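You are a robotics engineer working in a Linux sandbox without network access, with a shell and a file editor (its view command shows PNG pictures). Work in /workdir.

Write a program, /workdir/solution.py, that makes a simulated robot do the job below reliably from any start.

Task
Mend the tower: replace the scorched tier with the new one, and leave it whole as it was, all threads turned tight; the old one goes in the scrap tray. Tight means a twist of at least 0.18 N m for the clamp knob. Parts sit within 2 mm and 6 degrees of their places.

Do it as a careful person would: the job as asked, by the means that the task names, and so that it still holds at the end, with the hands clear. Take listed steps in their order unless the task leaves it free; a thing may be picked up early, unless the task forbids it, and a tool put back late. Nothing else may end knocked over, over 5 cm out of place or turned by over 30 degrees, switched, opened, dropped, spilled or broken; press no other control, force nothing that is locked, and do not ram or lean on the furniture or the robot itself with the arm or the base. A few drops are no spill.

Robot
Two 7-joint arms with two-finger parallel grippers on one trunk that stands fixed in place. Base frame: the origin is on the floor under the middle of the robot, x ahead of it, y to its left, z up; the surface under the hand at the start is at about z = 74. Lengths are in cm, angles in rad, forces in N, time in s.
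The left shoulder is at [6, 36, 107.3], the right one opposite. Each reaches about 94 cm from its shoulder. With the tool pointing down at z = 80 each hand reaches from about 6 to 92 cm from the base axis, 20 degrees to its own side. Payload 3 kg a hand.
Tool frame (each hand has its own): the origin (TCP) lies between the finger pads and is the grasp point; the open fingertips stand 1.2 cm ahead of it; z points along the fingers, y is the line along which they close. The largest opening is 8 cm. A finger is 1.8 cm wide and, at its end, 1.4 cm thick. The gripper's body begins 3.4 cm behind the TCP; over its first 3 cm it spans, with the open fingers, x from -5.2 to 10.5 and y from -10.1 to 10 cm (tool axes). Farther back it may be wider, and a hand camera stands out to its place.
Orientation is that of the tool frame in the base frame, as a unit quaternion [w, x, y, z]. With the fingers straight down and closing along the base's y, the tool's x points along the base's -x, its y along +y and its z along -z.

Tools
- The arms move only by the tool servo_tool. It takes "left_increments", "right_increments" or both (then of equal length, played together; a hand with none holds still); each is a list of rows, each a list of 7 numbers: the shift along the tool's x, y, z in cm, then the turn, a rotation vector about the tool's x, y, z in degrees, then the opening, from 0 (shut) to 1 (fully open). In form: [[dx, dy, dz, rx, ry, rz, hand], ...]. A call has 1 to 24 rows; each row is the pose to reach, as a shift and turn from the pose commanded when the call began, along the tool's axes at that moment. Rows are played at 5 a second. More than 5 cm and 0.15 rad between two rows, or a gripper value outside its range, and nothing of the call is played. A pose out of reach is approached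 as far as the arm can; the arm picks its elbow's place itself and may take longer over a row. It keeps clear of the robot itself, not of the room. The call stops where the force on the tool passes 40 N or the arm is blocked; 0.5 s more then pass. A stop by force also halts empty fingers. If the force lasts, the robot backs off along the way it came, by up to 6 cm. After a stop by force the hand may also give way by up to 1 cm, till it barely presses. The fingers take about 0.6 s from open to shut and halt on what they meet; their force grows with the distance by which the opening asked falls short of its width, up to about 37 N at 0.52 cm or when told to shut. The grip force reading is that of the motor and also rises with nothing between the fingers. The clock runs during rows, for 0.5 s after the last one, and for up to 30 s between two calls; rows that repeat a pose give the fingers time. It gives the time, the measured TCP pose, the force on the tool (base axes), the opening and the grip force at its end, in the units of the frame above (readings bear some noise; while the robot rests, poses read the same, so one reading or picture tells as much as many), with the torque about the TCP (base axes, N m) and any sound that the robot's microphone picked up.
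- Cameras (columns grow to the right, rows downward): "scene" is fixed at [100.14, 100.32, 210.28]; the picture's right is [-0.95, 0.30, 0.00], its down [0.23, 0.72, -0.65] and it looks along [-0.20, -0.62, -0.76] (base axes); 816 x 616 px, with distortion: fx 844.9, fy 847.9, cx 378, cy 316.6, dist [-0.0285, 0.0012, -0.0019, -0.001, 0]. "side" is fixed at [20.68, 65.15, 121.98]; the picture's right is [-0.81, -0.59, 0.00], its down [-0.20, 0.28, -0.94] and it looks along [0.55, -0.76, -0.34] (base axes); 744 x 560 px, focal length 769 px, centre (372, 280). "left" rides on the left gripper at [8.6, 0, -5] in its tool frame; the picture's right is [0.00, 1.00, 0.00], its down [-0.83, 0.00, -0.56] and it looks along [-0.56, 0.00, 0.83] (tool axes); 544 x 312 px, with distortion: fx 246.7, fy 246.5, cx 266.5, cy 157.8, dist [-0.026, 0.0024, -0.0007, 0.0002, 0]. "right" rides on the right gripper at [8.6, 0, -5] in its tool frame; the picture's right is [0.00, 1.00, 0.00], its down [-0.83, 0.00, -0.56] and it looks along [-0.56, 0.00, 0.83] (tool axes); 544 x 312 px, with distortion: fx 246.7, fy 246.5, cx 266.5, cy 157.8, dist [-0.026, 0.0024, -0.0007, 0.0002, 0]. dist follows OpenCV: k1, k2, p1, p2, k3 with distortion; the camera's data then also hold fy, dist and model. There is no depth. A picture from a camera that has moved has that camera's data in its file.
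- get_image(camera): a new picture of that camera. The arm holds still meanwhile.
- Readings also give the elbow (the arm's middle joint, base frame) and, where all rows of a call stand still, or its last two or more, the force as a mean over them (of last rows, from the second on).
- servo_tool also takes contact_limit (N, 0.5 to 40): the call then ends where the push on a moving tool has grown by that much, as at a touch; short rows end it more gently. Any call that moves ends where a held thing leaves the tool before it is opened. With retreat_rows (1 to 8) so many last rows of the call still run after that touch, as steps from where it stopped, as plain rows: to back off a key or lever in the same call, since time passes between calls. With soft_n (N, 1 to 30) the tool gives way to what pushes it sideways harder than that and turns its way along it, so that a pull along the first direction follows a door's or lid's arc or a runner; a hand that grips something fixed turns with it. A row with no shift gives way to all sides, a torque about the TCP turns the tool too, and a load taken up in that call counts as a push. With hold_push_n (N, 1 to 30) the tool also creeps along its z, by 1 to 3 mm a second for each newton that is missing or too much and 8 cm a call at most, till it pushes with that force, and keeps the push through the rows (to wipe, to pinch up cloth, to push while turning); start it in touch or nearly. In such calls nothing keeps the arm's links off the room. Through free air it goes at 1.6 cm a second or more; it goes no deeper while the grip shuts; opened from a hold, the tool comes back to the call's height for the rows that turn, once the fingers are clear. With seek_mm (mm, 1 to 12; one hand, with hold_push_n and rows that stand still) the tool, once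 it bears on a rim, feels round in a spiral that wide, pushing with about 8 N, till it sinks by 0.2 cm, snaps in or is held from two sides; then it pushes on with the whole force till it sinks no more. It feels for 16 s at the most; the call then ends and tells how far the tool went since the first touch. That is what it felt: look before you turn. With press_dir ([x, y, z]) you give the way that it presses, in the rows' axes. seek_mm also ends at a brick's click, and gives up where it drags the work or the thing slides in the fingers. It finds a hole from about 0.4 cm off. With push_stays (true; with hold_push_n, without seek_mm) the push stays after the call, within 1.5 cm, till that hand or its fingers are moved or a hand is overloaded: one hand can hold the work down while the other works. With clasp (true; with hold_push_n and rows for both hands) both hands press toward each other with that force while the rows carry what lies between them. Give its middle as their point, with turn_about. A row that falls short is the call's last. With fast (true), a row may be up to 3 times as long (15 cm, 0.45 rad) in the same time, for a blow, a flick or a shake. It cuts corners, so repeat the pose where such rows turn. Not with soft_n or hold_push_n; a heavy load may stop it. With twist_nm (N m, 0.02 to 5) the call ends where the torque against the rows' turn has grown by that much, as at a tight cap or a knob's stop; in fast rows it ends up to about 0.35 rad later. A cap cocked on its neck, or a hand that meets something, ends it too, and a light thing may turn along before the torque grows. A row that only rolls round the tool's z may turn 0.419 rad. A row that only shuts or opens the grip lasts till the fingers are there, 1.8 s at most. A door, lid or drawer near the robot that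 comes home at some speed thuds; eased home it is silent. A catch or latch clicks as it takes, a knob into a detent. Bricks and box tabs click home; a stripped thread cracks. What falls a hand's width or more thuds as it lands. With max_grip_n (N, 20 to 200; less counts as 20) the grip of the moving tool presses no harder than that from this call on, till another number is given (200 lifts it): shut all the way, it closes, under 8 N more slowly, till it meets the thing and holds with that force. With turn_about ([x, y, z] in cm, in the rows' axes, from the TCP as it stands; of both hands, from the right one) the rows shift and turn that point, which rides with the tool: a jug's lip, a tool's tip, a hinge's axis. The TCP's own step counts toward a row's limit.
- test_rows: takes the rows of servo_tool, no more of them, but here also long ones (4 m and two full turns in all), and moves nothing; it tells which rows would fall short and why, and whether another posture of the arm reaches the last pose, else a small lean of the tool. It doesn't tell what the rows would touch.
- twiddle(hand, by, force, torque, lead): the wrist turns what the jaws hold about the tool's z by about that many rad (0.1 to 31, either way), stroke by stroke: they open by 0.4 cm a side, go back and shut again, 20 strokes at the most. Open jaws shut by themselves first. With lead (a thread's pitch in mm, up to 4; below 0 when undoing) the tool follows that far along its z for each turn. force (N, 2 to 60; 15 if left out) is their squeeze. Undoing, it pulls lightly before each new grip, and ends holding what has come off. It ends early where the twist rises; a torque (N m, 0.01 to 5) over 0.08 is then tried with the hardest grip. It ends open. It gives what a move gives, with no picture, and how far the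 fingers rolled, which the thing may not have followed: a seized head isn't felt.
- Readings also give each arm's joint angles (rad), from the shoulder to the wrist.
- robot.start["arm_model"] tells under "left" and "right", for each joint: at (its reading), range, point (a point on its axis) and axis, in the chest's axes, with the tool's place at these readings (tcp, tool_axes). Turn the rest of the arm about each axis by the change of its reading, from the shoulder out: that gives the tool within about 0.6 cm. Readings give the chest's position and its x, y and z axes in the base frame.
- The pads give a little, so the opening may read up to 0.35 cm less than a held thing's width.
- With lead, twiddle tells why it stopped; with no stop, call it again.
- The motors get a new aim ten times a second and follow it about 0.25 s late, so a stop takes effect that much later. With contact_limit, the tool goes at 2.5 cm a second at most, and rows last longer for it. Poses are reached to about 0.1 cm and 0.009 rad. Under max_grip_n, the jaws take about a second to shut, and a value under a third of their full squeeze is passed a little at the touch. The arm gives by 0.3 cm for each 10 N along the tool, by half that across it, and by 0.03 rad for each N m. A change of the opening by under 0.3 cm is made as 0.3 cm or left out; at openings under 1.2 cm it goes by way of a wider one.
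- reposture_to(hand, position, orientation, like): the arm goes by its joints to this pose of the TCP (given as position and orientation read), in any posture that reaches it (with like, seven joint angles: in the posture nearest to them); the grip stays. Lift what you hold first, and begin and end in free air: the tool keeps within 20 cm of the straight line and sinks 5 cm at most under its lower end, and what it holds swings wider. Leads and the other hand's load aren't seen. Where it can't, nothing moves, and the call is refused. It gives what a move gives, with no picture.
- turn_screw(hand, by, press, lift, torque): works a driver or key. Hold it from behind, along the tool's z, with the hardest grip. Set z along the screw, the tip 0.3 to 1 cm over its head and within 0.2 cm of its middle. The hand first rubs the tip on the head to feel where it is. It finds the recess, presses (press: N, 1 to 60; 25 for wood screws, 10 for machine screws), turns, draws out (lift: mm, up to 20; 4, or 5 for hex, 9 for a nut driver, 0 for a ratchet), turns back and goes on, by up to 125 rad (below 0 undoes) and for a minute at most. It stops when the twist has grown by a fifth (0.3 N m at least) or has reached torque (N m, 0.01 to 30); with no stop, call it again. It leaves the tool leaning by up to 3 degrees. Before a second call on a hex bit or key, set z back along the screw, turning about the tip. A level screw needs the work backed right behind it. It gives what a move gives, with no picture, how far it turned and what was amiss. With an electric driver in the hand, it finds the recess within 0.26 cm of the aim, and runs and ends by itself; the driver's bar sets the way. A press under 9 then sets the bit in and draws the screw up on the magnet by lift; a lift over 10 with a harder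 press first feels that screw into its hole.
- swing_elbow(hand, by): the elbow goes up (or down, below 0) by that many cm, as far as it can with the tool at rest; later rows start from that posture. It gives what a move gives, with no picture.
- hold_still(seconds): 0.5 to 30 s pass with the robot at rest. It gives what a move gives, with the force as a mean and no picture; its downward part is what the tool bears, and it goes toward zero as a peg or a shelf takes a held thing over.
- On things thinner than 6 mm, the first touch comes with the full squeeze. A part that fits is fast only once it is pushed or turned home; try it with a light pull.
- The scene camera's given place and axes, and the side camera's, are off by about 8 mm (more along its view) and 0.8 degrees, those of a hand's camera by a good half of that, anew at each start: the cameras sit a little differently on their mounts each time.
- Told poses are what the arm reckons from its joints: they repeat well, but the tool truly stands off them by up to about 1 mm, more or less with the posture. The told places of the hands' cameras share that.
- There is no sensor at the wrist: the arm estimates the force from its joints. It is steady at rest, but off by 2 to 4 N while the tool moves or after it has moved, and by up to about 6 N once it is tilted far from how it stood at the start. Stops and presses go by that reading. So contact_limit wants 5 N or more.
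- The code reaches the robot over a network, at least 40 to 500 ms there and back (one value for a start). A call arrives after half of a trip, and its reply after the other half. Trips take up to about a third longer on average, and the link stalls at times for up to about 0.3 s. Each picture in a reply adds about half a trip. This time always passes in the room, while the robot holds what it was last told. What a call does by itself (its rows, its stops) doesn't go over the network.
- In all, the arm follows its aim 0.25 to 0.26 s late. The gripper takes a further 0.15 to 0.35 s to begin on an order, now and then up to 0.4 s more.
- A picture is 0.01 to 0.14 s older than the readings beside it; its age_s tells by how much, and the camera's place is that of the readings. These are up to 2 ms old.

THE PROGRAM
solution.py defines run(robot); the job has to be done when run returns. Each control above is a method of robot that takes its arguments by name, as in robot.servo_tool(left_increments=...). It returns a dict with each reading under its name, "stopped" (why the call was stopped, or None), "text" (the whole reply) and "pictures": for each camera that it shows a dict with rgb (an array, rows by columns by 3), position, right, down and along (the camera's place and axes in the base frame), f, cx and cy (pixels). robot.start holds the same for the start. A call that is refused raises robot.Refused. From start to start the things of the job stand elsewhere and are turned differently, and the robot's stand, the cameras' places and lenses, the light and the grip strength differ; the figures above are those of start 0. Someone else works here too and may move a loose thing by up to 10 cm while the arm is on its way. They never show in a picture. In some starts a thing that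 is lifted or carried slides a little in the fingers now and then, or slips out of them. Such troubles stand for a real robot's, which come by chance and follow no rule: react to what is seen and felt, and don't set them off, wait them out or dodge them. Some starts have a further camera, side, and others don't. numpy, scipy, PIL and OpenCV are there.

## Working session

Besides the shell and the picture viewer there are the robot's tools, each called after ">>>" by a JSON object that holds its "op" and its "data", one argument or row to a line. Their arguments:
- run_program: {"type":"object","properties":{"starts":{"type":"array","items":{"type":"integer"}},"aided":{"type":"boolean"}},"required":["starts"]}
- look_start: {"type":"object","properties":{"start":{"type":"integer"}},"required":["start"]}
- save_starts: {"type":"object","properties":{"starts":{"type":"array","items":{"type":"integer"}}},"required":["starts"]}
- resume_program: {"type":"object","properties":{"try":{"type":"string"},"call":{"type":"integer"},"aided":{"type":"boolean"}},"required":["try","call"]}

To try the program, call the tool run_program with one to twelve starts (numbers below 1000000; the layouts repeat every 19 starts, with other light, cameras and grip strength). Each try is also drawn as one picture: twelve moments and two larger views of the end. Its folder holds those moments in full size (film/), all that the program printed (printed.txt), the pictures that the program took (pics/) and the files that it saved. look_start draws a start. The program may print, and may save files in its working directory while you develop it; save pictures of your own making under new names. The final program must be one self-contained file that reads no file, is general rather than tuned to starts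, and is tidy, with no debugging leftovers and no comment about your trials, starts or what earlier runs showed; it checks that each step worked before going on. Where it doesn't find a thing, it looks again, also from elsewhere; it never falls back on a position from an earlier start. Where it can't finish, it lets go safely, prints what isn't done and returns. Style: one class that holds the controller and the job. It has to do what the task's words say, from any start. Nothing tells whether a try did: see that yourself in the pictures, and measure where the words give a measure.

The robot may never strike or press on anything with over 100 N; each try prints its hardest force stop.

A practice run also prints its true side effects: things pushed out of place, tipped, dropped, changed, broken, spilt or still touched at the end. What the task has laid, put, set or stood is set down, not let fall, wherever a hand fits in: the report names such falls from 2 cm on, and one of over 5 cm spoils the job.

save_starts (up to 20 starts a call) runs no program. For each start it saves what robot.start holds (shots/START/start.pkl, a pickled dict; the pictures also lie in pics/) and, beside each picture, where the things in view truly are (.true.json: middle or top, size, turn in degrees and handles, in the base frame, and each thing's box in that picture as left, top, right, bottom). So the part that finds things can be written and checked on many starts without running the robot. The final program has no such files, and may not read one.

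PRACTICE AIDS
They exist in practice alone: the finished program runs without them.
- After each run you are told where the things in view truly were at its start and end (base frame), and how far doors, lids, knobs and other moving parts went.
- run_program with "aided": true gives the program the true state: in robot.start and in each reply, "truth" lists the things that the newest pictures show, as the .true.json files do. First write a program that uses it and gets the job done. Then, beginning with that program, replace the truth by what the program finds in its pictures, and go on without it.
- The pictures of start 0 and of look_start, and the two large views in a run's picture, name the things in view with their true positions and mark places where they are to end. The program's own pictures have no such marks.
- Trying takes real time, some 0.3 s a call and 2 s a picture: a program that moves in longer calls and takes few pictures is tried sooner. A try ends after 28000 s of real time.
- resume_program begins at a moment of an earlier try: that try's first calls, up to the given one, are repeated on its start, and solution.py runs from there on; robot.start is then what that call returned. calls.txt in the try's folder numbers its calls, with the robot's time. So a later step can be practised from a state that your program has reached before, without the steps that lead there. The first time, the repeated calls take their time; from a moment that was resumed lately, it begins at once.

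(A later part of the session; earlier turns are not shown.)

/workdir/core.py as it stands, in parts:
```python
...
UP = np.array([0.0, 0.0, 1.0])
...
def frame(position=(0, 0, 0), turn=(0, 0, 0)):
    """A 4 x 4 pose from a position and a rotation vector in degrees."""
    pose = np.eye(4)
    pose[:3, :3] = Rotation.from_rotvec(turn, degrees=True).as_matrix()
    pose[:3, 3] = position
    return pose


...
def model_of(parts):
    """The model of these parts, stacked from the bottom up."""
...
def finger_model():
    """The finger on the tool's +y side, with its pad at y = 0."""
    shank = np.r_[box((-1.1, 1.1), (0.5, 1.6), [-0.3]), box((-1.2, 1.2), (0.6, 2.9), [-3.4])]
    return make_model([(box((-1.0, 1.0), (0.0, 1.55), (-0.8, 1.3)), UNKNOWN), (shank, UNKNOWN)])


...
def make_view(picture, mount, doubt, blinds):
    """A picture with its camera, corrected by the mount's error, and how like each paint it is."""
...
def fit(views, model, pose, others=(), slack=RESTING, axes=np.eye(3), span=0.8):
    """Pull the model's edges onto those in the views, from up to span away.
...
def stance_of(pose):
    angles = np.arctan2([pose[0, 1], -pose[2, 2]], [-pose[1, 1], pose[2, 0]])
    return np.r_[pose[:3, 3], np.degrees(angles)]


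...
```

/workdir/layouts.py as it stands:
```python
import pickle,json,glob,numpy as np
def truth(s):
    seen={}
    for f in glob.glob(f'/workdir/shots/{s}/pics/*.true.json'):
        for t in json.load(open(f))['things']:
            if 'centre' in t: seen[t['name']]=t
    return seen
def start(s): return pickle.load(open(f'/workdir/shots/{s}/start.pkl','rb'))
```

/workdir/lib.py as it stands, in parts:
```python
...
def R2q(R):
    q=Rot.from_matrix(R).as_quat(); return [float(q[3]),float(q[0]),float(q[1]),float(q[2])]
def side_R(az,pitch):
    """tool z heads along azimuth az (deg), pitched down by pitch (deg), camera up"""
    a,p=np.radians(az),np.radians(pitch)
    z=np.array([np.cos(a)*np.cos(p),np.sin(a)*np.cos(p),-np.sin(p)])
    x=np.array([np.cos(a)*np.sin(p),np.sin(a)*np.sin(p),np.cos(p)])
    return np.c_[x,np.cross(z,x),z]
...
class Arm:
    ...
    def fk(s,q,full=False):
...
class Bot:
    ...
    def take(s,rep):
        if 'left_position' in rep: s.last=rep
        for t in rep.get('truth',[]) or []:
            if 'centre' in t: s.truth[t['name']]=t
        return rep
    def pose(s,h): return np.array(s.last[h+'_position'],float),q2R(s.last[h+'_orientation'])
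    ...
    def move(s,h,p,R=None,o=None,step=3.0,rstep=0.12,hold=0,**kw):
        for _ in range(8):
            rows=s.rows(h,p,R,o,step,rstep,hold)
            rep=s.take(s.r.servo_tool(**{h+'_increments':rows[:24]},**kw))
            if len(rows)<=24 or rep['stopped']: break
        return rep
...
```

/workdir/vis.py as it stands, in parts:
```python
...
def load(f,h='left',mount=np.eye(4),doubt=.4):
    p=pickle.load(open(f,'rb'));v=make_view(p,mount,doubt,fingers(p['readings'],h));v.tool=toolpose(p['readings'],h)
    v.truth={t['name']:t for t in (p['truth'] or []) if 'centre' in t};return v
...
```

View /workdir/runs/015_start8/film.png

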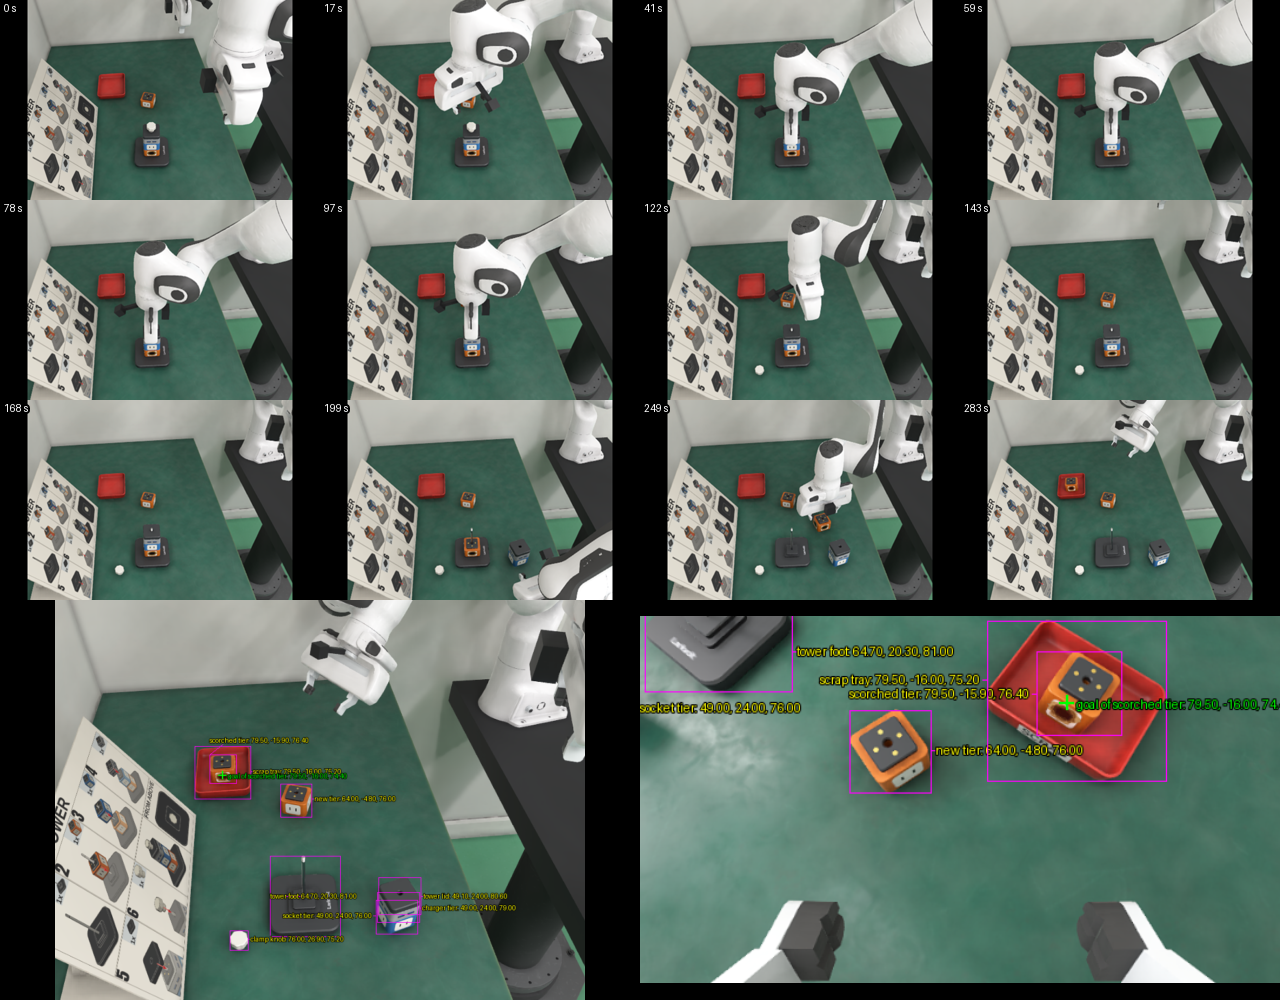

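```bash
cd /workdir && cut -c1-330 runs/015_start8/log.txt | sed -n 151,260p; ls runs/015_start8 | head -20; sed -n 55,66p runs/015_start8/calls.txt | cut -c1-600
```

```text
  224    #122 servo r 13  [64.52, 19.53, 91.99] F [0.2, -0.4, 0.2] T0.01 o 5.36 q [0.2, 1.4, 1.4, 0.6, 1.2]  
  224   look v021 [65. 20. 92. 87. 30.] | HOLD n102 s0.99 d[ 0.14 -0.03 -0.14] r[-0.1 -1.1  0.2] scor [-0.03  0.26  0.03] y0; knob [0.01 0.42 0.  ] y-15 n37 s0.92 e0.21; sock [-0.16  0.46  0.06] y0 n202 s0.84 e0.17
  224 STEP call 123 [('foot', 1), ('tray', 1), ('new', 1), ('leaflet', 1), ('knob', 1), ('socket', 3)] cpu 25 real 492
  224  plan ('scorched',) right (30, 2.7) from 87 to spot [52.  9.] 105
  228    #125 servo r 11  [52.38, 8.05, 79.14] F [0.1, -0.1, -0.2] T-0.10 o 5.36 q [0.2, 1.9, 1.4, 0.9, 0.6]  
  228   look v022 [ 52.   8.  79. 105.  30.] | HOLD n102 s1.00 d[ 0.17 -0.03 -0.09] r[-0.2 -1.2  0.1] SLID scor [-0.1   0.29  0.19] y0; foot [-0.11  0.38  0.01] y-0 n226 s0.81 e0.14*; sock [-0.07  0.45  0.06] y-0 n146 s0.86 e0.17*
  230    #127 servo r 2  [52.27, 7.92, 77.55] F [-1.4, -0.7, 0.4] T-0.19 o 5.36 q [0.2, 1.9, 1.5, 0.9, 0.6]  
  232    #128 servo r 4 {'contact_limit': 7} [52.23, 7.94, 76.76] F [-1.4, -0.6, 2.2] T-0.12 o 5.36 q [0.2, 1.9, 1.5, 0.9, 0.6] ommanded pose now lies on the row's line, as far along as the tool got 
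  233    #129 servo r 1 {'contact_limit': 7} [52.24, 7.93, 76.78] F [-0.9, -0.1, 2.1] T-0.10 o 5.36 q [0.2, 1.9, 1.4, 0.9, 0.6] ommanded pose now lies on the row's line, as far along as the tool got 
  233   lowered gap 0.29 scor [-0.04  0.38  0.24] y-0
  234    #130 servo r 1  [52.24, 7.93, 76.78] F [-0.9, -0.3, 1.8] T-0.13 o 6.66 q [0.2, 1.9, 1.4, 0.9, 0.6]  
  236    #131 servo r 1  [52.24, 7.93, 76.78] F [-0.8, -0.5, 1.7] T-0.12 o 7.96 q [0.2, 1.9, 1.4, 0.9, 0.6]  
  238    #132 servo r 6  [54.61, -0.91, 81.92] F [0.2, 0.1, 0.8] T-0.10 o 7.96 q [0.2, 2.0, 1.3, 1.0, 0.6]  
  238   look v023 [ 55.  -1.  82. 105.  29.] | foot [-0.11  0.38  0.01] y-0 n238 s0.87 e0.17; sock [-0.07  0.45  0.06] y-0 n83 s0.93 e0.25; scor [-0.11  0.32  0.05] y-0 n228 s0.84 e0.14*
  238 STEP call 133 [('foot', 1), ('tray', 1), ('new', 1), ('leaflet', 1), ('knob', 1), ('socket', 3), ('scorched', 1)] cpu 26 real 518
  238  plan ('scorched',) right (90, 2.7) from -75 to tray [ 79.27 -15.86] -90
  245    #135 servo r 24  [52.29, 7.43, 90.07] F [0.6, 0.1, 0.1] T-0.03 o 7.96 q [0.3, 1.7, -0.3, 1.0, -0.4]  
  246    #136 servo r 5  [51.91, 9.04, 87.14] F [0.4, -0.5, 1.7] T-0.07 o 7.96 q [0.4, 1.8, -0.3, 0.8, -0.9]  
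  246   look v024 [ 52.   9.  87. -76.  90.] | foot [-0.11  0.38  0.01] y-0 n218 s0.84 e0.17; knob [0.01 0.42 0.  ] y-15 n16 s0.88 e0.48; sock [-0.07  0.45  0.06] y-0 n176 s0.97 e0.22; scor [-0.06  0.17  0.05] y-0 n195 s0.88 e0.13*
  249    #139 servo r 4  [51.91, 8.87, 81.16] F [0.5, 0.2, 0.2] T0.03 o 7.96 q [0.3, 1.8, -0.3, 0.7, -0.9]  
  249   look v025 [ 52.   9.  81. -75.  90.] | foot [-0.11  0.38  0.01] y-0 n151 s0.74 e0.19; sock [-0.07  0.45  0.06] y-0 n46 s1.00 e0.29; scor [-0.08  0.14  0.05] y-0 n206 s0.81 e0.12*
  252    #141 servo r 2 {'contact_limit': 12} [51.9, 8.84, 76.7] F [0.5, 0.1, 0.1] T-0.02 o 7.96 q [0.3, 1.8, -0.4, 0.6, -0.8]  
  254    #142 servo r 1  [51.89, 8.84, 76.7] F [0.8, -0.2, 0.1] T0.02 o 5.37 q [0.3, 1.8, -0.3, 0.6, -0.8]  
  256    #143 servo r 4  [51.93, 8.84, 79.73] F [0.7, -0.3, -1.1] T-0.07 o 5.37 q [0.3, 1.8, -0.3, 0.6, -0.8]  
  256   look v026 [ 52.   9.  80. -75.  90.] | HOLD n102 s0.84 d[-0.07  0.05  0.  ] r[-0.2 -2.  -0.4] scor [-0.07  0.13 -0.02] y-0; foot [-0.11  0.38  0.01] y-0 n148 s0.77 e0.19
  256 STEP call 144 [('foot', 1), ('tray', 1), ('new', 1), ('leaflet', 1), ('knob', 1), ('socket', 3)] cpu 27 real 544
  256  plan ('scorched',) right (90, 2.7) from -75 to tray [ 79.27 -15.86] -90
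  261    #146 servo r 18  [79.17, -15.92, 87.55] F [0.5, 1.2, -1.1] T-0.01 o 5.37 q [0.2, 1.2, -0.2, 1.1, -1.2]  
  261   look v027 [ 79. -16.  88. -90.  90.] | HOLD n101 s0.82 d[-0.07  0.03 -0.03] r[ 0.1 -2.3 -0.3] scor [-0.03  0.17 -0.  ] y-0; tray [-0.06  0.19 -0.  ] y-0 n107 s0.97 e0.14*; new [-0.23  0.21  0.05] y-0 n200 s0.93 e0.22
  263    #149 servo r 4  [79.5, -15.74, 81.08] F [0.0, 0.3, -0.4] T-0.06 o 5.37 q [0.2, 1.2, -0.2, 1.0, -1.2]  
  263   look v028 [ 80. -16.  81. -91.  90.] | HOLD n102 s0.93 d[-0.05  0.03 -0.06] r[ 0.4 -2.6  0.2] scor [-0.    0.15 -0.07] y-1; tray [-0.06  0.19 -0.  ] y-0 n95 s0.65 e0.12; new [-0.23  0.21  0.05] y-0 n109 s0.80 e0.23
  266    #151 servo r 4  [79.42, -15.76, 78.14] F [0.1, 0.6, -0.4] T-0.05 o 5.37 q [0.2, 1.1, -0.2, 0.9, -1.2]  
  267    #152 servo r 4 {'contact_limit': 7} [79.43, -15.78, 77.13] F [-0.1, 0.1, 1.5] T0.08 o 5.37 q [0.2, 1.1, -0.2, 0.9, -1.2]  
  267   lowered gap 0.03 scor [-0.07  0.11 -0.02] y-0
  269    #153 servo r 1  [79.46, -15.79, 77.0] F [0.0, 0.1, 0.3] T-0.04 o 6.66 q [0.2, 1.1, -0.2, 0.9, -1.2]  
  270    #154 servo r 1  [79.46, -15.78, 77.01] F [0.1, 0.1, 0.4] T-0.04 o 7.97 q [0.2, 1.1, -0.2, 0.9, -1.2]  
  272    #155 servo r 6  [79.5, -15.88, 87.49] F [-1.1, 0.3, -0.3] T-0.04 o 7.97 q [0.2, 1.2, -0.2, 1.1, -1.2]  
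  272   look v029 [ 80. -16.  87. -90.  90.] | foot [-0.11  0.38  0.01] y-0 n21 s1.00 e1.15; tray [-0.03  0.2  -0.01] y-0 n154 s0.79 e0.13*; new [-0.23  0.21  0.05] y-0 n150 s0.97 e0.22; scor [-0.09  0.15  0.05] y-0 n166 s0.88 e0.14*
  272 STEP call 156 [('foot', 1), ('tray', 1), ('new', 1), ('leaflet', 1), ('knob', 1), ('socket', 3), ('scorched', 1)] cpu 28 real 576
  272  plan ('new',) right (30, 2.7) from 71 to foot [64.59 20.69] 88
  272    test right hand would fall short: row 7 (row 7: joint 5, 6 at its end (1 is at the shoulder); short by 0.1 cm and 0.105 rad; another posture of the arm reaches the last pose)
  272    test right hand would fall short: row 7, 8 (row 7: joint 5, 6 at its end (1 is at the shoulder); short by 0.2 cm and 0.279 rad; another posture of the arm reaches the last pose)
  279    #160 servo r 24  [56.83, -16.75, 92.68] F [-0.1, 0.7, 1.8] T0.15 o 7.97 q [1.1, 2.2, -2.9, 0.0, -0.8] earm on something outside); the commanded pose is now the measured one 
  279 MISHAP the right hand did not get to [ 60. -14.  82.  71.  30.]
  279 STEP call 160 [('foot', 1), ('tray', 1), ('new', 1), ('leaflet', 1), ('knob', 1), ('socket', 3), ('scorched', 1)] cpu 28 real 587
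  279  plan ('new',) left (30, 2.7) from -109 to foot [64.59 20.69] -92
  279    test right hand would fall short: row 3, 4, 5, 6 (row 3: joint 2, 7 at its end (1 is at the shoulder); short by 6.2 cm and 0.524 rad; another posture of the arm reaches the last pose)
  279    test right hand would fall short: row 4, 5, 6, 7 (row 4: joint 2, 7 at its end (1 is at the shoulder); short by 6.5 cm and 0.559 rad; another posture of the arm reaches the last pose)
  279    test right hand would fall short: row 7 (row 7: joint 2, 7 at its end (1 is at the shoulder); short by 1.0 cm and 2.077 rad; another posture of the arm reaches the last pose)
  279    test right hand would fall short: row 7 (row 7: joint 2, 7 at its end (1 is at the shoulder); short by 1.0 cm and 2.094 rad; another posture of the arm reaches the last pose)
  279    test right hand would fall short: row 7 (row 7: joint 2, 7 at its end (1 is at the shoulder); short by 1.1 cm and 2.094 rad; another posture of the arm reaches the last pose)
  279 MISHAP the right hand did not get to [  38.  -31.  120. -160.   90.]
  279 STEP call 165 [('foot', 1), ('tray', 1), ('new', 1), ('leaflet', 1), ('knob', 1), ('socket', 3), ('scorched', 1)] cpu 28 real 595
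  279  plan ('new',) left (30, 2.7) from -109 to foot [64.59 20.69] -92
  279    test right hand would fall short: row 3, 4, 5, 6 (row 3: joint 2, 7 at its end (1 is at the shoulder); short by 6.2 cm and 0.524 rad; another posture of the arm reaches the last pose)
  279    test right hand would fall short: row 4, 5, 6, 7 (row 4: joint 2, 7 at its end (1 is at the shoulder); short by 6.5 cm and 0.559 rad; another posture of the arm reaches the last pose)
  279    test right hand would fall short: row 7 (row 7: joint 2, 7 at its end (1 is at the shoulder); short by 1.0 cm and 2.077 rad; another posture of the arm reaches the last pose)
  279    test right hand would fall short: row 7 (row 7: joint 2, 7 at its end (1 is at the shoulder); short by 1.0 cm and 2.094 rad; another posture of the arm reaches the last pose)
  279    test right hand would fall short: row 7 (row 7: joint 2, 7 at its end (1 is at the shoulder); short by 1.1 cm and 2.094 rad; another posture of the arm reaches the last pose)
  279 MISHAP the right hand did not get to [  38.  -31.  120. -160.   90.]
  279    test right hand would fall short: row 3, 4, 5, 6 (row 3: joint 2, 7 at its end (1 is at the shoulder); short by 6.2 cm and 0.524 rad; another posture of the arm reaches the last pose)
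  279    test right hand would fall short: row 4, 5, 6, 7 (row 4: joint 2, 7 at its end (1 is at the shoulder); short by 6.5 cm and 0.559 rad; another posture of the arm reaches the last pose)
  279    test right hand would fall short: row 7 (row 7: joint 2, 7 at its end (1 is at the shoulder); short by 1.0 cm and 2.077 rad; another posture of the arm reaches the last pose)
  279    test right hand would fall short: row 7 (row 7: joint 2, 7 at its end (1 is at the shoulder); short by 1.0 cm and 2.094 rad; another posture of the arm reaches the last pose)
  279    test right hand would fall short: row 7 (row 7: joint 2, 7 at its end (1 is at the shoulder); short by 1.1 cm and 2.094 rad; another posture of the arm reaches the last pose)
  279 Traceback (most recent call last):
  File "solution.py", line 1401, in run
    m.work()
    ~~~~~~^^
  File "solution.py", line 1259, in work
    self.park(hand)
    ~~~~~~~~~^^^^^^
  File "solution.py", line 731, in park
    self.travel(hand, np.multiply(PARKED, (1, hand.side, 1, hand.side, 1)))
    ~~~~~~~~~~~^^^^^^^^^^^^^^^^^^^^^^^^^^^^^^^^^^^^^^^^^^^^^^^^^^^^^^^^^^^^
  File "solution.py", line 698, in travel
    raise Mishap(f"the {hand.name} hand did not get to {goal.round()}")
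<run_path>.Mishap: the right hand did not get to [  38.  -31.  120. -160.   90.]

calls.txt
film
film.png
log.txt
pics
printed.txt
solution.py
v001.pkl
v002.pkl
v003.pkl
v004.pkl
v005.pkl
v006.pkl
v007.pkl
v008.pkl
v009.pkl
v010.pkl
v011.pkl
v012.pkl
v013.pkl
55 135.3 s test_rows
56 135.6 s test_rows
57 135.8 s test_rows
58 136.0 s test_rows
59 136.5 s test_rows
60 140.5 s servo_tool
61 140.9 s test_rows
62 143.0 s servo_tool
63 143.6 s test_rows
64 145.6 s servo_tool
65 146.0 s test_rows
66 147.2 s servo_tool
```

```bash
cd /workdir && cat lib.py | head -120; python3 -c "
from layouts import *
s=start(8)
print(s['arm_model']['right'])
print(s['text'])
"
```

```text
import numpy as np, cv2, pickle, time
from scipy.spatial.transform import Rotation as Rot
np.set_printoptions(precision=3,suppress=True,linewidth=200)
def q2R(q): return Rot.from_quat([q[1],q[2],q[3],q[0]]).as_matrix()
def R2q(R):
    q=Rot.from_matrix(R).as_quat(); return [float(q[3]),float(q[0]),float(q[1]),float(q[2])]
def side_R(az,pitch):
    """tool z heads along azimuth az (deg), pitched down by pitch (deg), camera up"""
    a,p=np.radians(az),np.radians(pitch)
    z=np.array([np.cos(a)*np.cos(p),np.sin(a)*np.cos(p),-np.sin(p)])
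    x=np.array([np.cos(a)*np.sin(p),np.sin(a)*np.sin(p),np.cos(p)])
    return np.c_[x,np.cross(z,x),z]
def down_R(az):
    """tool down, camera looks toward azimuth az"""
    return side_R(az+180,90)
class Arm:
    def __init__(s,m,chest):
        s.at=np.array(m['at']); s.ax=np.array(m['axis'],float); s.ax/=np.linalg.norm(s.ax,axis=1)[:,None]
        s.pt=np.array(m['point'])+chest; s.rng=np.array(m['range']); s.tcp=np.array(m['tcp'])+chest
        s.R0=Rot.from_matrix(np.array(m['tool_axes']).T).as_matrix()
    def fk(s,q,full=False):
        R=np.eye(3);t=np.zeros(3);P=[];A=[]
        for i in range(7):
            P.append(R@s.pt[i]+t);A.append(R@s.ax[i])
            Ri=Rot.from_rotvec(s.ax[i]*(q[i]-s.at[i])).as_matrix()
            t=t+R@(s.pt[i]-Ri@s.pt[i]);R=R@Ri
        p=R@s.tcp+t
        if full: return p,R@s.R0,np.array(P),np.array(A)
        return p,R@s.R0
    def ik(s,p,R,q0,it=60):
        q=np.array(q0,float);mid=s.rng.mean(1);half=(s.rng[:,1]-s.rng[:,0])/2
        for k in range(it):
            pp,RR,P,A=s.fk(q,True)
            e=np.r_[(p-pp)/30,Rot.from_matrix(R@RR.T).as_rotvec()]
            J=np.r_[np.cross(A,pp-P).T/30,A.T]
            Ji=J.T@np.linalg.inv(J@J.T+1e-3*np.eye(6))
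            u=(q-mid)/half
            g=-0.6*u**7 if k<it-8 else np.zeros(7)
            dq=Ji@e+(np.eye(7)-Ji@J)@g
            dq*=min(1,0.4/max(1e-9,np.abs(dq).max()))
            q=np.clip(q+dq,s.rng[:,0],s.rng[:,1])
        pp,RR=s.fk(q)
        return q,np.linalg.norm(p-pp)+30*np.linalg.norm(Rot.from_matrix(R@RR.T).as_rotvec())
    def margin(s,q): return min((q-s.rng[:,0]).min(),(s.rng[:,1]-q).min())
class Bot:
    def __init__(s,robot):
        s.r=robot;s.last=robot.start;s.open={h:min(1,robot.start[h+'_opening']/8) for h in('left','right')};s.n=0;s.truth={}
        s.take(robot.start)
    def take(s,rep):
        if 'left_position' in rep: s.last=rep
        for t in rep.get('truth',[]) or []:
            if 'centre' in t: s.truth[t['name']]=t
        return rep
    def pose(s,h): return np.array(s.last[h+'_position'],float),q2R(s.last[h+'_orientation'])
    def show(s,h,tag=''):
        l=s.last;print(f"[{l['time']:.1f}] {tag} {h} p",l[h+'_position'],'F',l[h+'_ft_force'],'T',l[h+'_torque'],'o',l[h+'_opening'],'g',l[h+'_finger_force'],'q',l[h+'_joint angles'],'stop',l['stopped'])
    def rows(s,h,p,R=None,o=None,step=3.0,rstep=0.12,hold=0):
        p0,R0=s.pose(h)
        R=R0 if R is None else R
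        d=R0.T@(np.array(p,float)-p0);rv=Rot.from_matrix(R0.T@R).as_rotvec()
        n=max(1,int(np.ceil(max(np.linalg.norm(d)/step,np.linalg.norm(rv)/rstep))))
        if o is not None: s.open[h]=o
        rows=[[*map(float,d*k/n),*map(float,np.degrees(rv)*k/n),s.open[h]] for k in range(1,n+1)]
        return rows+[rows[-1]]*hold
    def move(s,h,p,R=None,o=None,step=3.0,rstep=0.12,hold=0,**kw):
        for _ in range(8):
            rows=s.rows(h,p,R,o,step,rstep,hold)
            rep=s.take(s.r.servo_tool(**{h+'_increments':rows[:24]},**kw))
            if len(rows)<=24 or rep['stopped']: break
        return rep
    def grip(s,h,o,n=1,**kw):
        s.open[h]=o
        return s.take(s.r.servo_tool(**{h+'_increments':[[0,0,0,0,0,0,o]]*n},**kw))
    def pic(s,cam,name=None):
        rep=s.take(s.r.get_image(camera=cam));p=rep['pictures'][cam]
        if name:
            pickle.dump(dict(p,readings={k:v for k,v in s.last.items() if k not in('pictures',)},truth=rep.get('truth')),open(name+'.pkl','wb'))
            cv2.imwrite(name+'.png',p['rgb'][...,::-1])
        return p
def project(c,P):
    P=np.asarray(P,float)-c['position']
    z=P@c['along'];x=P@c['right']/z;y=P@c['down']/z
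    if 'dist' in c:
        k1,k2,p1,p2,k3=c['dist'];r=x*x+y*y;g=1+k1*r+k2*r*r+k3*r**3
        x,y=x*g+2*p1*x*y+p2*(r+2*x*x),y*g+p1*(r+2*y*y)+2*p2*x*y
    return np.stack([c['cx']+c['f']*x,c['cy']+c.get('fy',c['f'])*y],-1)
{'at': [0.39183, -0.08866, 0.08936, 2.1944, 0.00995, 1.03568, 0.47578], 'range': [[-2.86234, 2.86234], [-1.72788, 1.72788], [-2.86234, 2.86234], [0.10472, 3.03687], [-2.86234, 2.86234], [-0.57596, 3.12414], [-3.64774, 2.07694]], 'point': [[6.0, -36.0, 0.0], [6.0, -36.0, 0.0], [3.41, -37.07, 31.48], [10.7, -33.26, 32.2], [43.76, -16.12, 19.71], [43.76, -16.12, 19.71], [51.57, -12.09, 9.01]], 'axis': [[0.0, 0.0, 1.0], [-0.382, 0.9242, 0.0], [-0.0818, -0.0338, 0.9961], [-0.4626, 0.8865, -0.0079], [0.7644, 0.3943, -0.5101], [-0.4581, 0.8889, 0.0006], [-0.0004, 0.0005, -1.0]], 'slides': [False, False, False, False, False, False, False], 'tcp': [51.57, -12.08, -0.99], 'tool_axes': [[-1.0, 0.0, 0.0004], [0.0, 1.0, 0.0005], [-0.0004, 0.0005, -1.0]]}
time: 0.0
left_position: [50.26, 33.33, 111.43]
left_orientation: [0.0, 0.0, 1.0, 0.0]
left_ft_force: [0.0, 0.0, 0.0]
left_torque: [0.0, 0.0, 0.0]
left_opening: 8.01
left_finger_force: 0.0
left_joint angles: [0.028, -0.347, 0.03, 2.327, 0.01, 1.162, 0.051]
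left_elbow: [2.99, 35.81, 139.79]
right_position: [51.59, -12.1, 106.32]
right_orientation: [0.0, 0.0, 1.0, 0.0]
right_ft_force: [0.0, 0.0, 0.0]
right_torque: [0.0, 0.0, 0.0]
right_opening: 8.01
right_finger_force: 0.1
right_joint angles: [0.393, -0.089, 0.089, 2.194, 0.01, 1.035, 0.476]
right_elbow: [10.71, -33.31, 139.49]
chest position: [-0.01, -0.0, 107.3]
chest axes: [[1.0, -0.0002, 0.0], [0.0002, 1.0, 0.0], [0.0, 0.0, 1.0]]
```

```bash
cd /workdir && cp solution.py v/draft1.py 2>/dev/null; cat lib.py > solution.py && cat >> solution.py <<'EOF'
def run(robot):
    b=Bot(robot)
    h='right'
    def sh(tag):
        l=b.last;print(f"[{l['time']:.1f}]",tag,l[h+'_position'],'q',np.round(l[h+'_joint angles'],2),'elb',l[h+'_elbow'],l['stopped'])
    sh('s')
    p0,_=b.pose(h);g=np.array([38,-31,120.])
    for k in (0.3,0.5,0.6,0.7,0.8):
        rep=b.move(h,p0+k*(g-p0),side_R(169+31*k,90),step=4)
        sh(k)
        if rep['stopped']: break
    b.move(h,[55,0,110],side_R(180,90),step=4);sh('mid')
    A=Arm(robot.start['arm_model'][h],np.array(robot.start['chest position'])) if 'arm_model' in robot.start else None
    for p,R in (([54,21,100],side_R(-3,30)),([60,-14,100],side_R(71,30)),([50,-25,112],side_R(180,90))):
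        try:
            b.take(robot.reposture_to(hand=h,position=p,orientation=R2q(R)));sh('rp')
            print(b.last['text'][:200])
        except robot.Refused as e: print('refused',e)
EOF
```

```text
(no output)
```

>>> {"op": "resume_program", "data": {
  "try": "015_start8",
  "call": 52
}}

```text
start 8: the program ran to its end; ended at 153 s after 8 calls; force stops 0; side effects: none; picture: runs/016_start8/film.png
truly, at the start (base frame, cm): tower foot middle [64.8, 20.1, 81.0], turned -94.0 degrees; new tier middle [64.0, -4.8, 76.0], turned -19.0 degrees; socket tier middle [64.8, 20.1, 81.6], turned -94.0 degrees; charger tier middle [64.8, 20.1, 84.6], turned -94.0 degrees; tower lid middle [64.8, 20.1, 86.2], turned -94.0 degrees; clamp knob middle [64.8, 20.1, 88.1], turned -94.0 degrees; scorched tier middle [64.8, 20.1, 78.0], turned -94.0 degrees; scrap tray top [79.5, -16.0, 74.4], turned -90.0 degrees; scrap tray middle [79.5, -16.0, 75.2], turned -90.0 degrees
truly, at the end (base frame, cm): tower foot middle [64.7, 20.3, 81.0], turned -92.0 degrees; new tier middle [64.0, -4.8, 76.0], turned -19.0 degrees; socket tier middle [64.7, 20.2, 81.6], turned -93.0 degrees; charger tier middle [64.7, 20.2, 84.6], turned -93.0 degrees; tower lid middle [64.7, 20.2, 86.2], turned -93.0 degrees; clamp knob middle [76.0, 26.9, 75.2], turned 55.0 degrees; scorched tier middle [64.7, 20.3, 78.0], turned -92.0 degrees; scrap tray top [79.5, -16.0, 74.4], turned -90.0 degrees
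[132.8] s [63.67, 15.84, 92.4] q [ 1.    0.98 -0.48  1.02  0.41  1.23  0.77] elb [25.59, -12.51, 118.91] None
[134.8] 0.3 [55.91, 1.72, 100.62] q [ 1.23  0.36 -0.64  1.85  0.25  1.01  0.52] elb [16.4, -21.5, 134.6] None
[136.2] 0.5 [50.9, -7.53, 106.17] q [ 1.26 -0.05 -0.69  2.14 -0.04  1.03  0.52] elb [12.41, -33.12, 139.21] None
[137.6] 0.6 [48.31, -12.3, 108.95] q [ 1.27 -0.27 -0.71  2.24 -0.2   1.12  0.53] elb [10.51, -39.8, 139.39] None
[138.9] 0.7 [46.16, -15.75, 111.09] q [ 1.21 -0.43 -0.66  2.31 -0.28  1.18  0.52] elb [8.19, -44.49, 138.69] stopped in row 2 (right hand): the arm was blocked (forearm on something outside); the commanded pose is now the measured one
[141.4] mid [55.14, -0.31, 110.18] q [ 1.25  0.2  -0.67  1.79  0.13  1.2   0.55] elb [14.79, -25.8, 137.01] None
[145.4] rp [53.99, 20.99, 100.01] q [ 1.    0.54  0.01  1.67 -1.38  0.88 -1.13] elb [18.6, -16.31, 130.11] None
time: 145.4
left_position: [38.02, 31.09, 120.03]
left_orientation: [0.001, 0.176, 0.984, -0.001]
left_ft_force: [-1.0, 0.6, -1.2]
left_torque: [-0.17, -0.04, -0.13]
left_opening: 5.76
left_finger_for
[150.4] rp [60.05, -13.97, 100.02] q [0.13 0.11 0.1  2.29 1.57 0.82 0.9 ] elb [17.4, -33.7, 137.8] None
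time: 150.4
left_position: [38.02, 31.09, 120.03]
left_orientation: [0.001, 0.176, 0.984, -0.001]
left_ft_force: [0.2, -0.6, -0.8]
left_torque: [-0.06, 0.08, 0.0]
left_opening: 5.76
left_finger_force:
[152.9] rp [50.01, -25.07, 111.98] q [-0.91 -0.62  0.97  2.26  0.52  1.31 -0.18] elb [2.34, -20.28, 135.71] None
time: 152.9
left_position: [38.03, 31.09, 120.03]
left_orientation: [0.001, 0.176, 0.984, -0.001]
left_ft_force: [0.4, -0.2, -0.5]
left_torque: [-0.06, 0.04, -0.06]
left_opening: 5.76
left_finger_forc
```

```bash
cd /workdir && cat > t5.py <<'EOF'
from lib import *
from layouts import start
s=start(8);A=Arm(s['arm_model']['right'],np.array(s['chest position']))
Q=[[1,.98,-.48,1.02,.41,1.23,.77],[1.23,.36,-.64,1.85,.25,1.01,.52],[1.26,-.05,-.69,2.14,-.04,1.03,.52],[1.27,-.27,-.71,2.24,-.2,1.12,.53],[1.21,-.43,-.66,2.31,-.28,1.18,.52],[1.25,.2,-.67,1.79,.13,1.2,.55]]
def track(q,p1,R1,W=np.ones(7),n=30):
    q=np.array(q,float);p0,R0=A.fk(q);rv=Rot.from_matrix(R0.T@R1).as_rotvec()
    for k in range(1,n+1):
        p=p0+(p1-p0)*k/n;R=R0@Rot.from_rotvec(rv*k/n).as_matrix()
        for _ in range(2):
            pp,RR,P,Ax=A.fk(q,True)
            e=np.r_[(p-pp)/30,Rot.from_matrix(R@RR.T).as_rotvec()];J=np.r_[np.cross(Ax,pp-P).T/30,Ax.T]
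            q+=W*(J.T@np.linalg.solve((J*W)@J.T+1e-4*np.eye(6),e))
    return q
for a,b in zip(Q,Q[1:]):
    print(track(a,*A.fk(b)),np.array(b),A.fk(b,True)[2][3])
EOF
python3 t5.py; grep -h "q \[" runs/00[3-9]*/printed.txt runs/01[0-4]*/printed.txt | cut -c1-220 | head -60
```

```text
[ 1.2    0.352 -0.606  1.851  0.234  1.007  0.53 ] [ 1.23  0.36 -0.64  1.85  0.25  1.01  0.52] [ 16.426 -21.318 134.539]
[ 1.278 -0.051 -0.708  2.14  -0.041  1.03   0.521] [ 1.26 -0.05 -0.69  2.14 -0.04  1.03  0.52] [ 12.454 -33.059 139.175]
[ 1.224 -0.26  -0.669  2.241 -0.184  1.117  0.518] [ 1.27 -0.27 -0.71  2.24 -0.2   1.12  0.53] [ 10.421 -39.883 139.421]
[ 1.221 -0.434 -0.669  2.31  -0.286  1.181  0.525] [ 1.21 -0.43 -0.66  2.31 -0.28  1.18  0.52] [  8.169 -44.567 138.737]
[ 1.281  0.205 -0.704  1.79   0.139  1.201  0.544] [ 1.25  0.2  -0.67  1.79  0.13  1.2   0.55] [ 14.833 -25.643 136.982]
[2.4]  left p [48.1, 27.24, 98.47] F [-2.5, -1.0, 1.4] T [0.08, -0.21, -0.08] o 8.01 g 0.1 q [0.213, -0.059, 0.08, 2.34, -0.239, 1.187, 1.045] stop None
[6.3]  left p [48.14, 27.27, 98.48] F [-2.3, 0.1, 1.4] T [-0.04, -0.16, -0.05] o 8.01 g 0.1 q [0.246, -0.061, 0.052, 2.344, -0.253, 1.183, -0.508] stop None
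[10.2]  left p [48.09, 27.23, 98.52] F [-3.3, 0.0, 0.5] T [0.13, -0.23, -0.12] o 8.01 g 0.0 q [0.202, -0.061, 0.094, 2.342, -0.246, 1.189, 1.049] stop None
[16.5]  left p [48.14, 27.27, 98.51] F [-2.0, 0.0, 0.2] T [0.03, -0.14, -0.05] o 8.01 g 0.1 q [-1.349, -1.264, 1.4, 2.276, 0.845, 1.552, 1.721] stop None
[2.5]  left p [64.8, 20.08, 95.99] F [-0.8, 0.8, -0.7] T [-0.12, -0.03, -0.02] o 5.2 g 0.1 q [0.136, 0.309, 0.136, 1.96, -0.052, 0.876, 0.23] stop None
[4.2]  left p [64.81, 20.07, 88.94] F [-0.6, -0.7, -0.3] T [-0.06, 0.0, 0.01] o 5.2 g 0.1 q [0.143, 0.422, 0.126, 1.993, -0.073, 0.73, 0.244] stop None
[6.8]  left p [64.79, 20.15, 88.93] F [0.2, -0.2, -0.3] T [-0.08, 0.04, 0.02] o 2.92 g 19.2 q [0.143, 0.422, 0.124, 1.995, -0.075, 0.728, 0.244] stop None
[44.5] tw left p [64.79, 20.12, 89.03] F [0.7, -1.1, 0.1] T [-0.09, 0.2, -0.05] o 4.52 g 0.0 q [0.372, 0.419, -0.112, 1.995, 0.07, 0.731, 0.141] stop None
[82.9] tw left p [64.74, 20.15, 89.14] F [-0.5, 0.1, 0.0] T [-0.11, 0.0, -0.08] o 4.52 g 0.0 q [0.368, 0.417, -0.11, 1.995, 0.077, 0.735, 0.136] stop None
[122.7] tw left p [64.7, 20.13, 89.27] F [0.7, -0.4, -0.1] T [-0.03, 0.14, -0.12] o 4.52 g 0.1 q [0.358, 0.412, -0.099, 2.0, 0.08, 0.731, 0.127] stop None
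[160.8] tw left p [64.71, 20.14, 89.4] F [0.2, -0.4, -0.6] T [-0.11, 0.05, -0.09] o 4.52 g 0.1 q [0.326, 0.408, -0.068, 2.002, 0.07, 0.73, 0.131] stop None
[200.5] tw left p [64.74, 20.15, 89.53] F [-0.2, 0.2, -0.8] T [-0.1, 0.0, -0.07] o 4.52 g 0.0 q [0.332, 0.407, -0.077, 1.998, 0.084, 0.735, 0.129] stop None
[238.6] tw left p [64.73, 20.14, 89.63] F [0.2, -0.7, 0.0] T [-0.05, 0.0, 0.12] o 4.52 g 0.0 q [0.297, 0.401, -0.042, 2.004, 0.08, 0.73, 0.124] stop None
[240.8]  left p [64.72, 20.16, 93.67] F [-0.7, 0.9, -0.4] T [-0.25, -0.22, -0.01] o 1.53 g 0.1 q [0.297, 0.335, -0.044, 1.988, 0.072, 0.813, 0.133] stop None
[3.1]  left p [64.78, 20.13, 96.03] F [-0.7, 0.2, -0.6] T [-0.15, -0.21, -0.07] o 4.4 g 0.1 q [0.155, 0.305, 0.117, 1.963, -0.051, 0.876, -1.031] stop None
[4.5]  left p [64.81, 20.01, 88.97] F [0.2, -0.6, 0.2] T [-0.02, 0.03, -0.19] o 4.4 g 0.0 q [0.161, 0.422, 0.11, 1.993, -0.073, 0.728, -1.012] stop None
[9.8] st left p [64.74, 20.08, 88.97] F [-3.6, 4.8, 0.4] T [-0.26, 0.13, -0.08] o 2.89 g 24.1 q [1.422, 1.468, -1.56, 1.89, 1.475, 1.524, 2.072] stop None
[10.9] st left p [64.75, 20.08, 88.96] F [-3.4, 4.8, 0.4] T [-0.26, 0.14, -0.12] o 2.89 g 23.4 q [1.422, 1.468, -1.56, 1.89, 1.475, 1.524, 2.072] stop None
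[12.1] st left p [64.75, 20.08, 88.96] F [-3.3, 4.8, 0.3] T [-0.28, 0.12, -0.09] o 2.89 g 23.4 q [1.422, 1.468, -1.56, 1.89, 1.475, 1.524, 2.073] stop None
[13.3] st left p [64.75, 20.08, 88.96] F [-3.2, 4.8, 0.4] T [-0.26, 0.1, -0.07] o 2.89 g 23.2 q [1.422, 1.468, -1.56, 1.89, 1.475, 1.524, 2.073] stop None
[14.4] st left p [64.75, 20.08, 88.96] F [-3.1, 4.9, 0.3] T [-0.29, 0.1, -0.13] o 2.89 g 23.6 q [1.422, 1.468, -1.56, 1.89, 1.475, 1.524, 2.073] stop None
[15.6] st left p [64.75, 20.08, 88.96] F [-3.2, 4.8, 0.4] T [-0.28, 0.13, -0.1] o 2.89 g 23.0 q [1.422, 1.468, -1.56, 1.89, 1.475, 1.524, 2.073] stop None
[16.7] st left p [64.76, 20.08, 88.96] F [-2.9, 4.8, 0.4] T [-0.27, 0.11, -0.11] o 2.89 g 24.0 q [1.422, 1.468, -1.56, 1.89, 1.475, 1.524, 2.073] stop None
[17.9] st left p [64.76, 20.08, 88.96] F [-2.9, 4.8, 0.3] T [-0.27, 0.12, -0.09] o 2.89 g 23.4 q [1.422, 1.468, -1.56, 1.89, 1.475, 1.524, 2.073] stop None
[19.1] st left p [64.76, 20.08, 88.96] F [-2.7, 4.8, 0.4] T [-0.28, 0.11, -0.08] o 2.89 g 23.6 q [1.422, 1.468, -1.56, 1.89, 1.475, 1.524, 2.073] stop None
[20.2] st left p [64.76, 20.08, 88.96] F [-2.6, 4.9, 0.4] T [-0.28, 0.12, -0.11] o 2.89 g 24.1 q [1.422, 1.468, -1.56, 1.89, 1.475, 1.524, 2.073] stop None
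[21.4] st left p [64.77, 20.08, 88.96] F [-2.2, 4.6, 0.4] T [-0.28, 0.1, -0.08] o 2.89 g 23.9 q [1.422, 1.468, -1.56, 1.89, 1.475, 1.524, 2.073] stop None
[97.2] tw left p [64.85, 20.07, 89.14] F [1.1, -0.2, -1.8] T [-0.12, 0.09, -0.17] o 4.51 g 0.0 q [1.084, 0.625, -0.883, 1.962, 0.648, 0.855, 2.044] stop None
```

```bash
cd /workdir
cat > t6.py <<'EOF'
import pickle,sys,glob
exec(open('core.py').read())
from scipy.optimize import least_squares
np.set_printoptions(precision=2,suppress=True,linewidth=200)
NAMES = {"foot": "tower foot", "new": "new tier", "socket": "socket tier", "charger": "charger tier", "lid": "tower lid","knob": "clamp knob", "scorched": "scorched tier", "tray": "scrap tray", "leaflet": "tower leaflet"}
def loadv(f,mount=np.eye(4),doubt=.4):
    p=pickle.load(open(f,'rb'))
    bl=[(finger_model(), p['tool'] @ frame(turn=turn * UP) @ frame((0, p['opening'] / 2, 0))) for turn in (0, 180)]
    if p['load']: bl.append((model_of(p['load']),p['tool']@p['hold']))
    v=make_view(p,mount,doubt,bl);v.p=p;return v
def tp(p,parts):
    t=p['truth'][NAMES[parts[0]]]
    return frame(np.array(t['centre'])-model_of(parts[:1]).centre*[0,0,1],t['yaw']*UP)
if __name__=='__main__':
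  for n in range(3,30):
    v=loadv('runs/015_start8/v%03d.pkl'%n);p=v.p
    sc=[(model_of(q['parts']),tp(p,q['parts']) if q['parts'][0]!='leaflet' else q['pose']) for q in p['piles']]
    for s in sc: s[1][2,3]=round(s[1][2,3]-.02,1) if s[1][2,3]>74.2 else 74
    for k,q in enumerate(p['piles']):
        if q['parts'][0] in('leaflet','tray','knob'): continue
        f=fit([v],*sc[k],sc[:k]+sc[k+1:],slack=(.03,.03,.01,.03,.03,.4),span=1.0)
        if f.count>150: print(n,stance_of(p['tool']).round(),q['parts'][0],len(q['parts']),f.count,'%.2f'%f.support,f.mount[:3,3],Rotation.from_matrix(f.mount[:3,:3]).as_rotvec(degrees=True))
EOF
python3 t6.py
```

```text
3 [  65.   20.  100. -140.   90.] foot 6 219 0.80 [-0.21 -0.12  0.25] [ 0.03  0.01 -0.03]
4 [ 65.  20. 100. 120.  90.] foot 6 225 0.93 [-0.   -0.07  0.36] [-0.05  0.11 -0.03]
5 [ 65.  20. 100.  21.  90.] foot 6 199 0.85 [ 0.07 -0.25  0.33] [ 0.21  0.05 -0.06]
5 [ 65.  20. 100.  21.  90.] new 1 175 0.94 [ 0.23 -0.21  0.3 ] [ 0.18 -0.05 -0.1 ]
6 [65. 20. 99. -6. 90.] foot 6 226 0.96 [ 0.05 -0.29  0.38] [ 0.32  0.01 -0.07]
6 [65. 20. 99. -6. 90.] new 1 191 0.93 [ 0.2  -0.27  0.15] [ 0.15 -0.07 -0.17]
7 [65. 20. 93. -6. 90.] foot 6 314 0.94 [ 0.01 -0.23  0.35] [0.35 0.03 0.  ]
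8 [65. 20. 91. -6. 90.] foot 5 288 0.90 [-0.18 -0.22  0.31] [ 0.29  0.32 -0.11]
10 [76. 27. 86. 30. 89.] foot 5 323 0.85 [-0.06 -0.2   0.35] [ 0.31  0.34 -0.06]
11 [60. 15. 92.  9. 90.] new 1 187 0.91 [ 0.09 -0.31  0.26] [ 0.16 -0.1  -0.24]
12 [ 60.  15.  92. -91.  90.] foot 5 335 0.89 [-0.3  -0.11  0.39] [ 0.67 -0.04 -0.25]
13 [ 64.  16.  92. 169.  90.] foot 5 318 0.89 [-0.27  0.04  0.64] [ 0.31 -0.04 -0.44]
13 [ 64.  16.  92. 169.  90.] new 1 273 0.92 [-0.38  0.09  0.61] [ 0.21  0.24 -0.12]
14 [ 65.  31.  88. -93.  30.] foot 5 357 0.87 [-0.16  0.02  0.41] [ 0.46 -0.19 -0.18]
15 [ 65.  26.  85. -93.  30.] foot 5 274 0.95 [-0.21  0.05  0.43] [ 0.55 -0.14 -0.25]
16 [ 65.  22.  92. -93.  30.] new 1 168 0.96 [-0.11 -0.24  0.21] [ 0.02 -0.11 -0.08]
17 [ 49.  25.  79. -75.  30.] foot 2 216 0.70 [-0.12 -0.11  0.27] [ 0.15 -0.01 -0.19]
18 [ 46.  34.  82. -75.  30.] foot 2 366 0.81 [-0.19 -0.17  0.16] [-0.03  0.17 -0.11]
18 [ 46.  34.  82. -75.  30.] socket 3 199 0.97 [-0.11 -0.09  0.45] [ 0.28 -0.09  0.1 ]
19 [64. 10. 84. 87. 30.] foot 2 335 0.88 [-0.16  0.05  0.46] [-0.25  0.41 -0.44]
19 [64. 10. 84. 87. 30.] socket 3 267 0.95 [-0.24  0.3   0.54] [ 0.33  0.26 -0.21]
20 [64. 16. 81. 87. 30.] foot 2 253 0.96 [-0.1   0.11  0.58] [-0.09  0.17 -0.39]
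20 [64. 16. 81. 87. 30.] socket 3 202 0.83 [-0.21  0.3   0.51] [ 0.23  0.2  -0.06]
21 [65. 20. 92. 87. 30.] socket 3 196 0.92 [-0.17  0.2   0.54] [ 0.12  0.27 -0.11]
22 [ 52.   8.  79. 105.  30.] foot 1 227 0.78 [-0.25  0.17  0.29] [-0.13 -0.07 -0.15]
23 [ 55.  -1.  82. 105.  29.] foot 1 238 0.78 [-0.22  0.21  0.26] [ 0.01  0.02 -0.28]
23 [ 55.  -1.  82. 105.  29.] scorched 1 212 0.87 [-0.19  0.05  0.46] [-0.11  0.   -0.12]
24 [ 52.   9.  87. -76.  90.] foot 1 223 0.82 [-0.28 -0.23  0.41] [ 0.56  0.28 -0.18]
24 [ 52.   9.  87. -76.  90.] socket 3 176 0.97 [-0.03 -0.4   0.52] [ 0.18 -0.08 -0.02]
24 [ 52.   9.  87. -76.  90.] scorched 1 195 0.88 [-0.24 -0.29  0.43] [ 0.17  0.01 -0.07]
25 [ 52.   9.  81. -75.  90.] foot 1 164 0.66 [ 0.09 -0.47  0.07] [ 0.04  0.02 -0.1 ]
25 [ 52.   9.  81. -75.  90.] scorched 1 206 0.75 [-0.27 -0.24  0.44] [ 0.19  0.   -0.02]
26 [ 52.   9.  80. -75.  90.] foot 1 168 0.41 [ 0.29  0.13 -0.21] [-0.09 -0.03 -0.18]
27 [ 79. -16.  88. -90.  90.] new 1 211 0.92 [-0.2  -0.44  0.32] [ 0.25 -0.14 -0.11]
29 [ 80. -16.  87. -90.  90.] new 1 179 0.92 [-0.21 -0.44  0.3 ] [ 0.25 -0.15 -0.12]
29 [ 80. -16.  87. -90.  90.] scorched 1 165 0.84 [-0.29 -0.32  0.57] [ 0.22 -0.08 -0.06]
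```

```bash
cd /workdir && cat lib.py > solution.py && cat >> solution.py <<'EOF'
def run(robot):
    b=Bot(robot)
    h='right'
    def sh(tag):
        l=b.last;print(f"[{l['time']:.1f}]",tag,l[h+'_position'],'q',np.round(l[h+'_joint angles'],2),'elb',l[h+'_elbow'],l['stopped'])
    def sw(by=20):
        try: b.take(robot.swing_elbow(hand=h,by=by));sh('  swing');
        except robot.Refused as e: print('refused',e)
    sh('s');print('arm_model' in robot.start)
    sw();print([x for x in b.last['text'].split('\n') if not x.startswith(('left_','right_'))])
    p0,_=b.pose(h);g=np.array([38,-31,120.])
    for k in (0.3,0.6,0.8,1):
        rep=b.move(h,p0+k*(g-p0),side_R(169+31*k,90),step=4)
        sh(k);sw()
    b.move(h,[55,-10,100],side_R(90,90),step=4);sh('mid');sw()
    b.move(h,[55,-10,95],side_R(80,30),step=4);sh('side');sw()
    b.move(h,[62,5,95],side_R(60,30),step=4);sh('side');sw()
    b.move(h,[62,5,95],side_R(35,30),step=4);sh('side');sw()
    b.move(h,[62,5,95],side_R(10,30),step=4);sh('side');sw()
EOF
```

```text
(no output)
```

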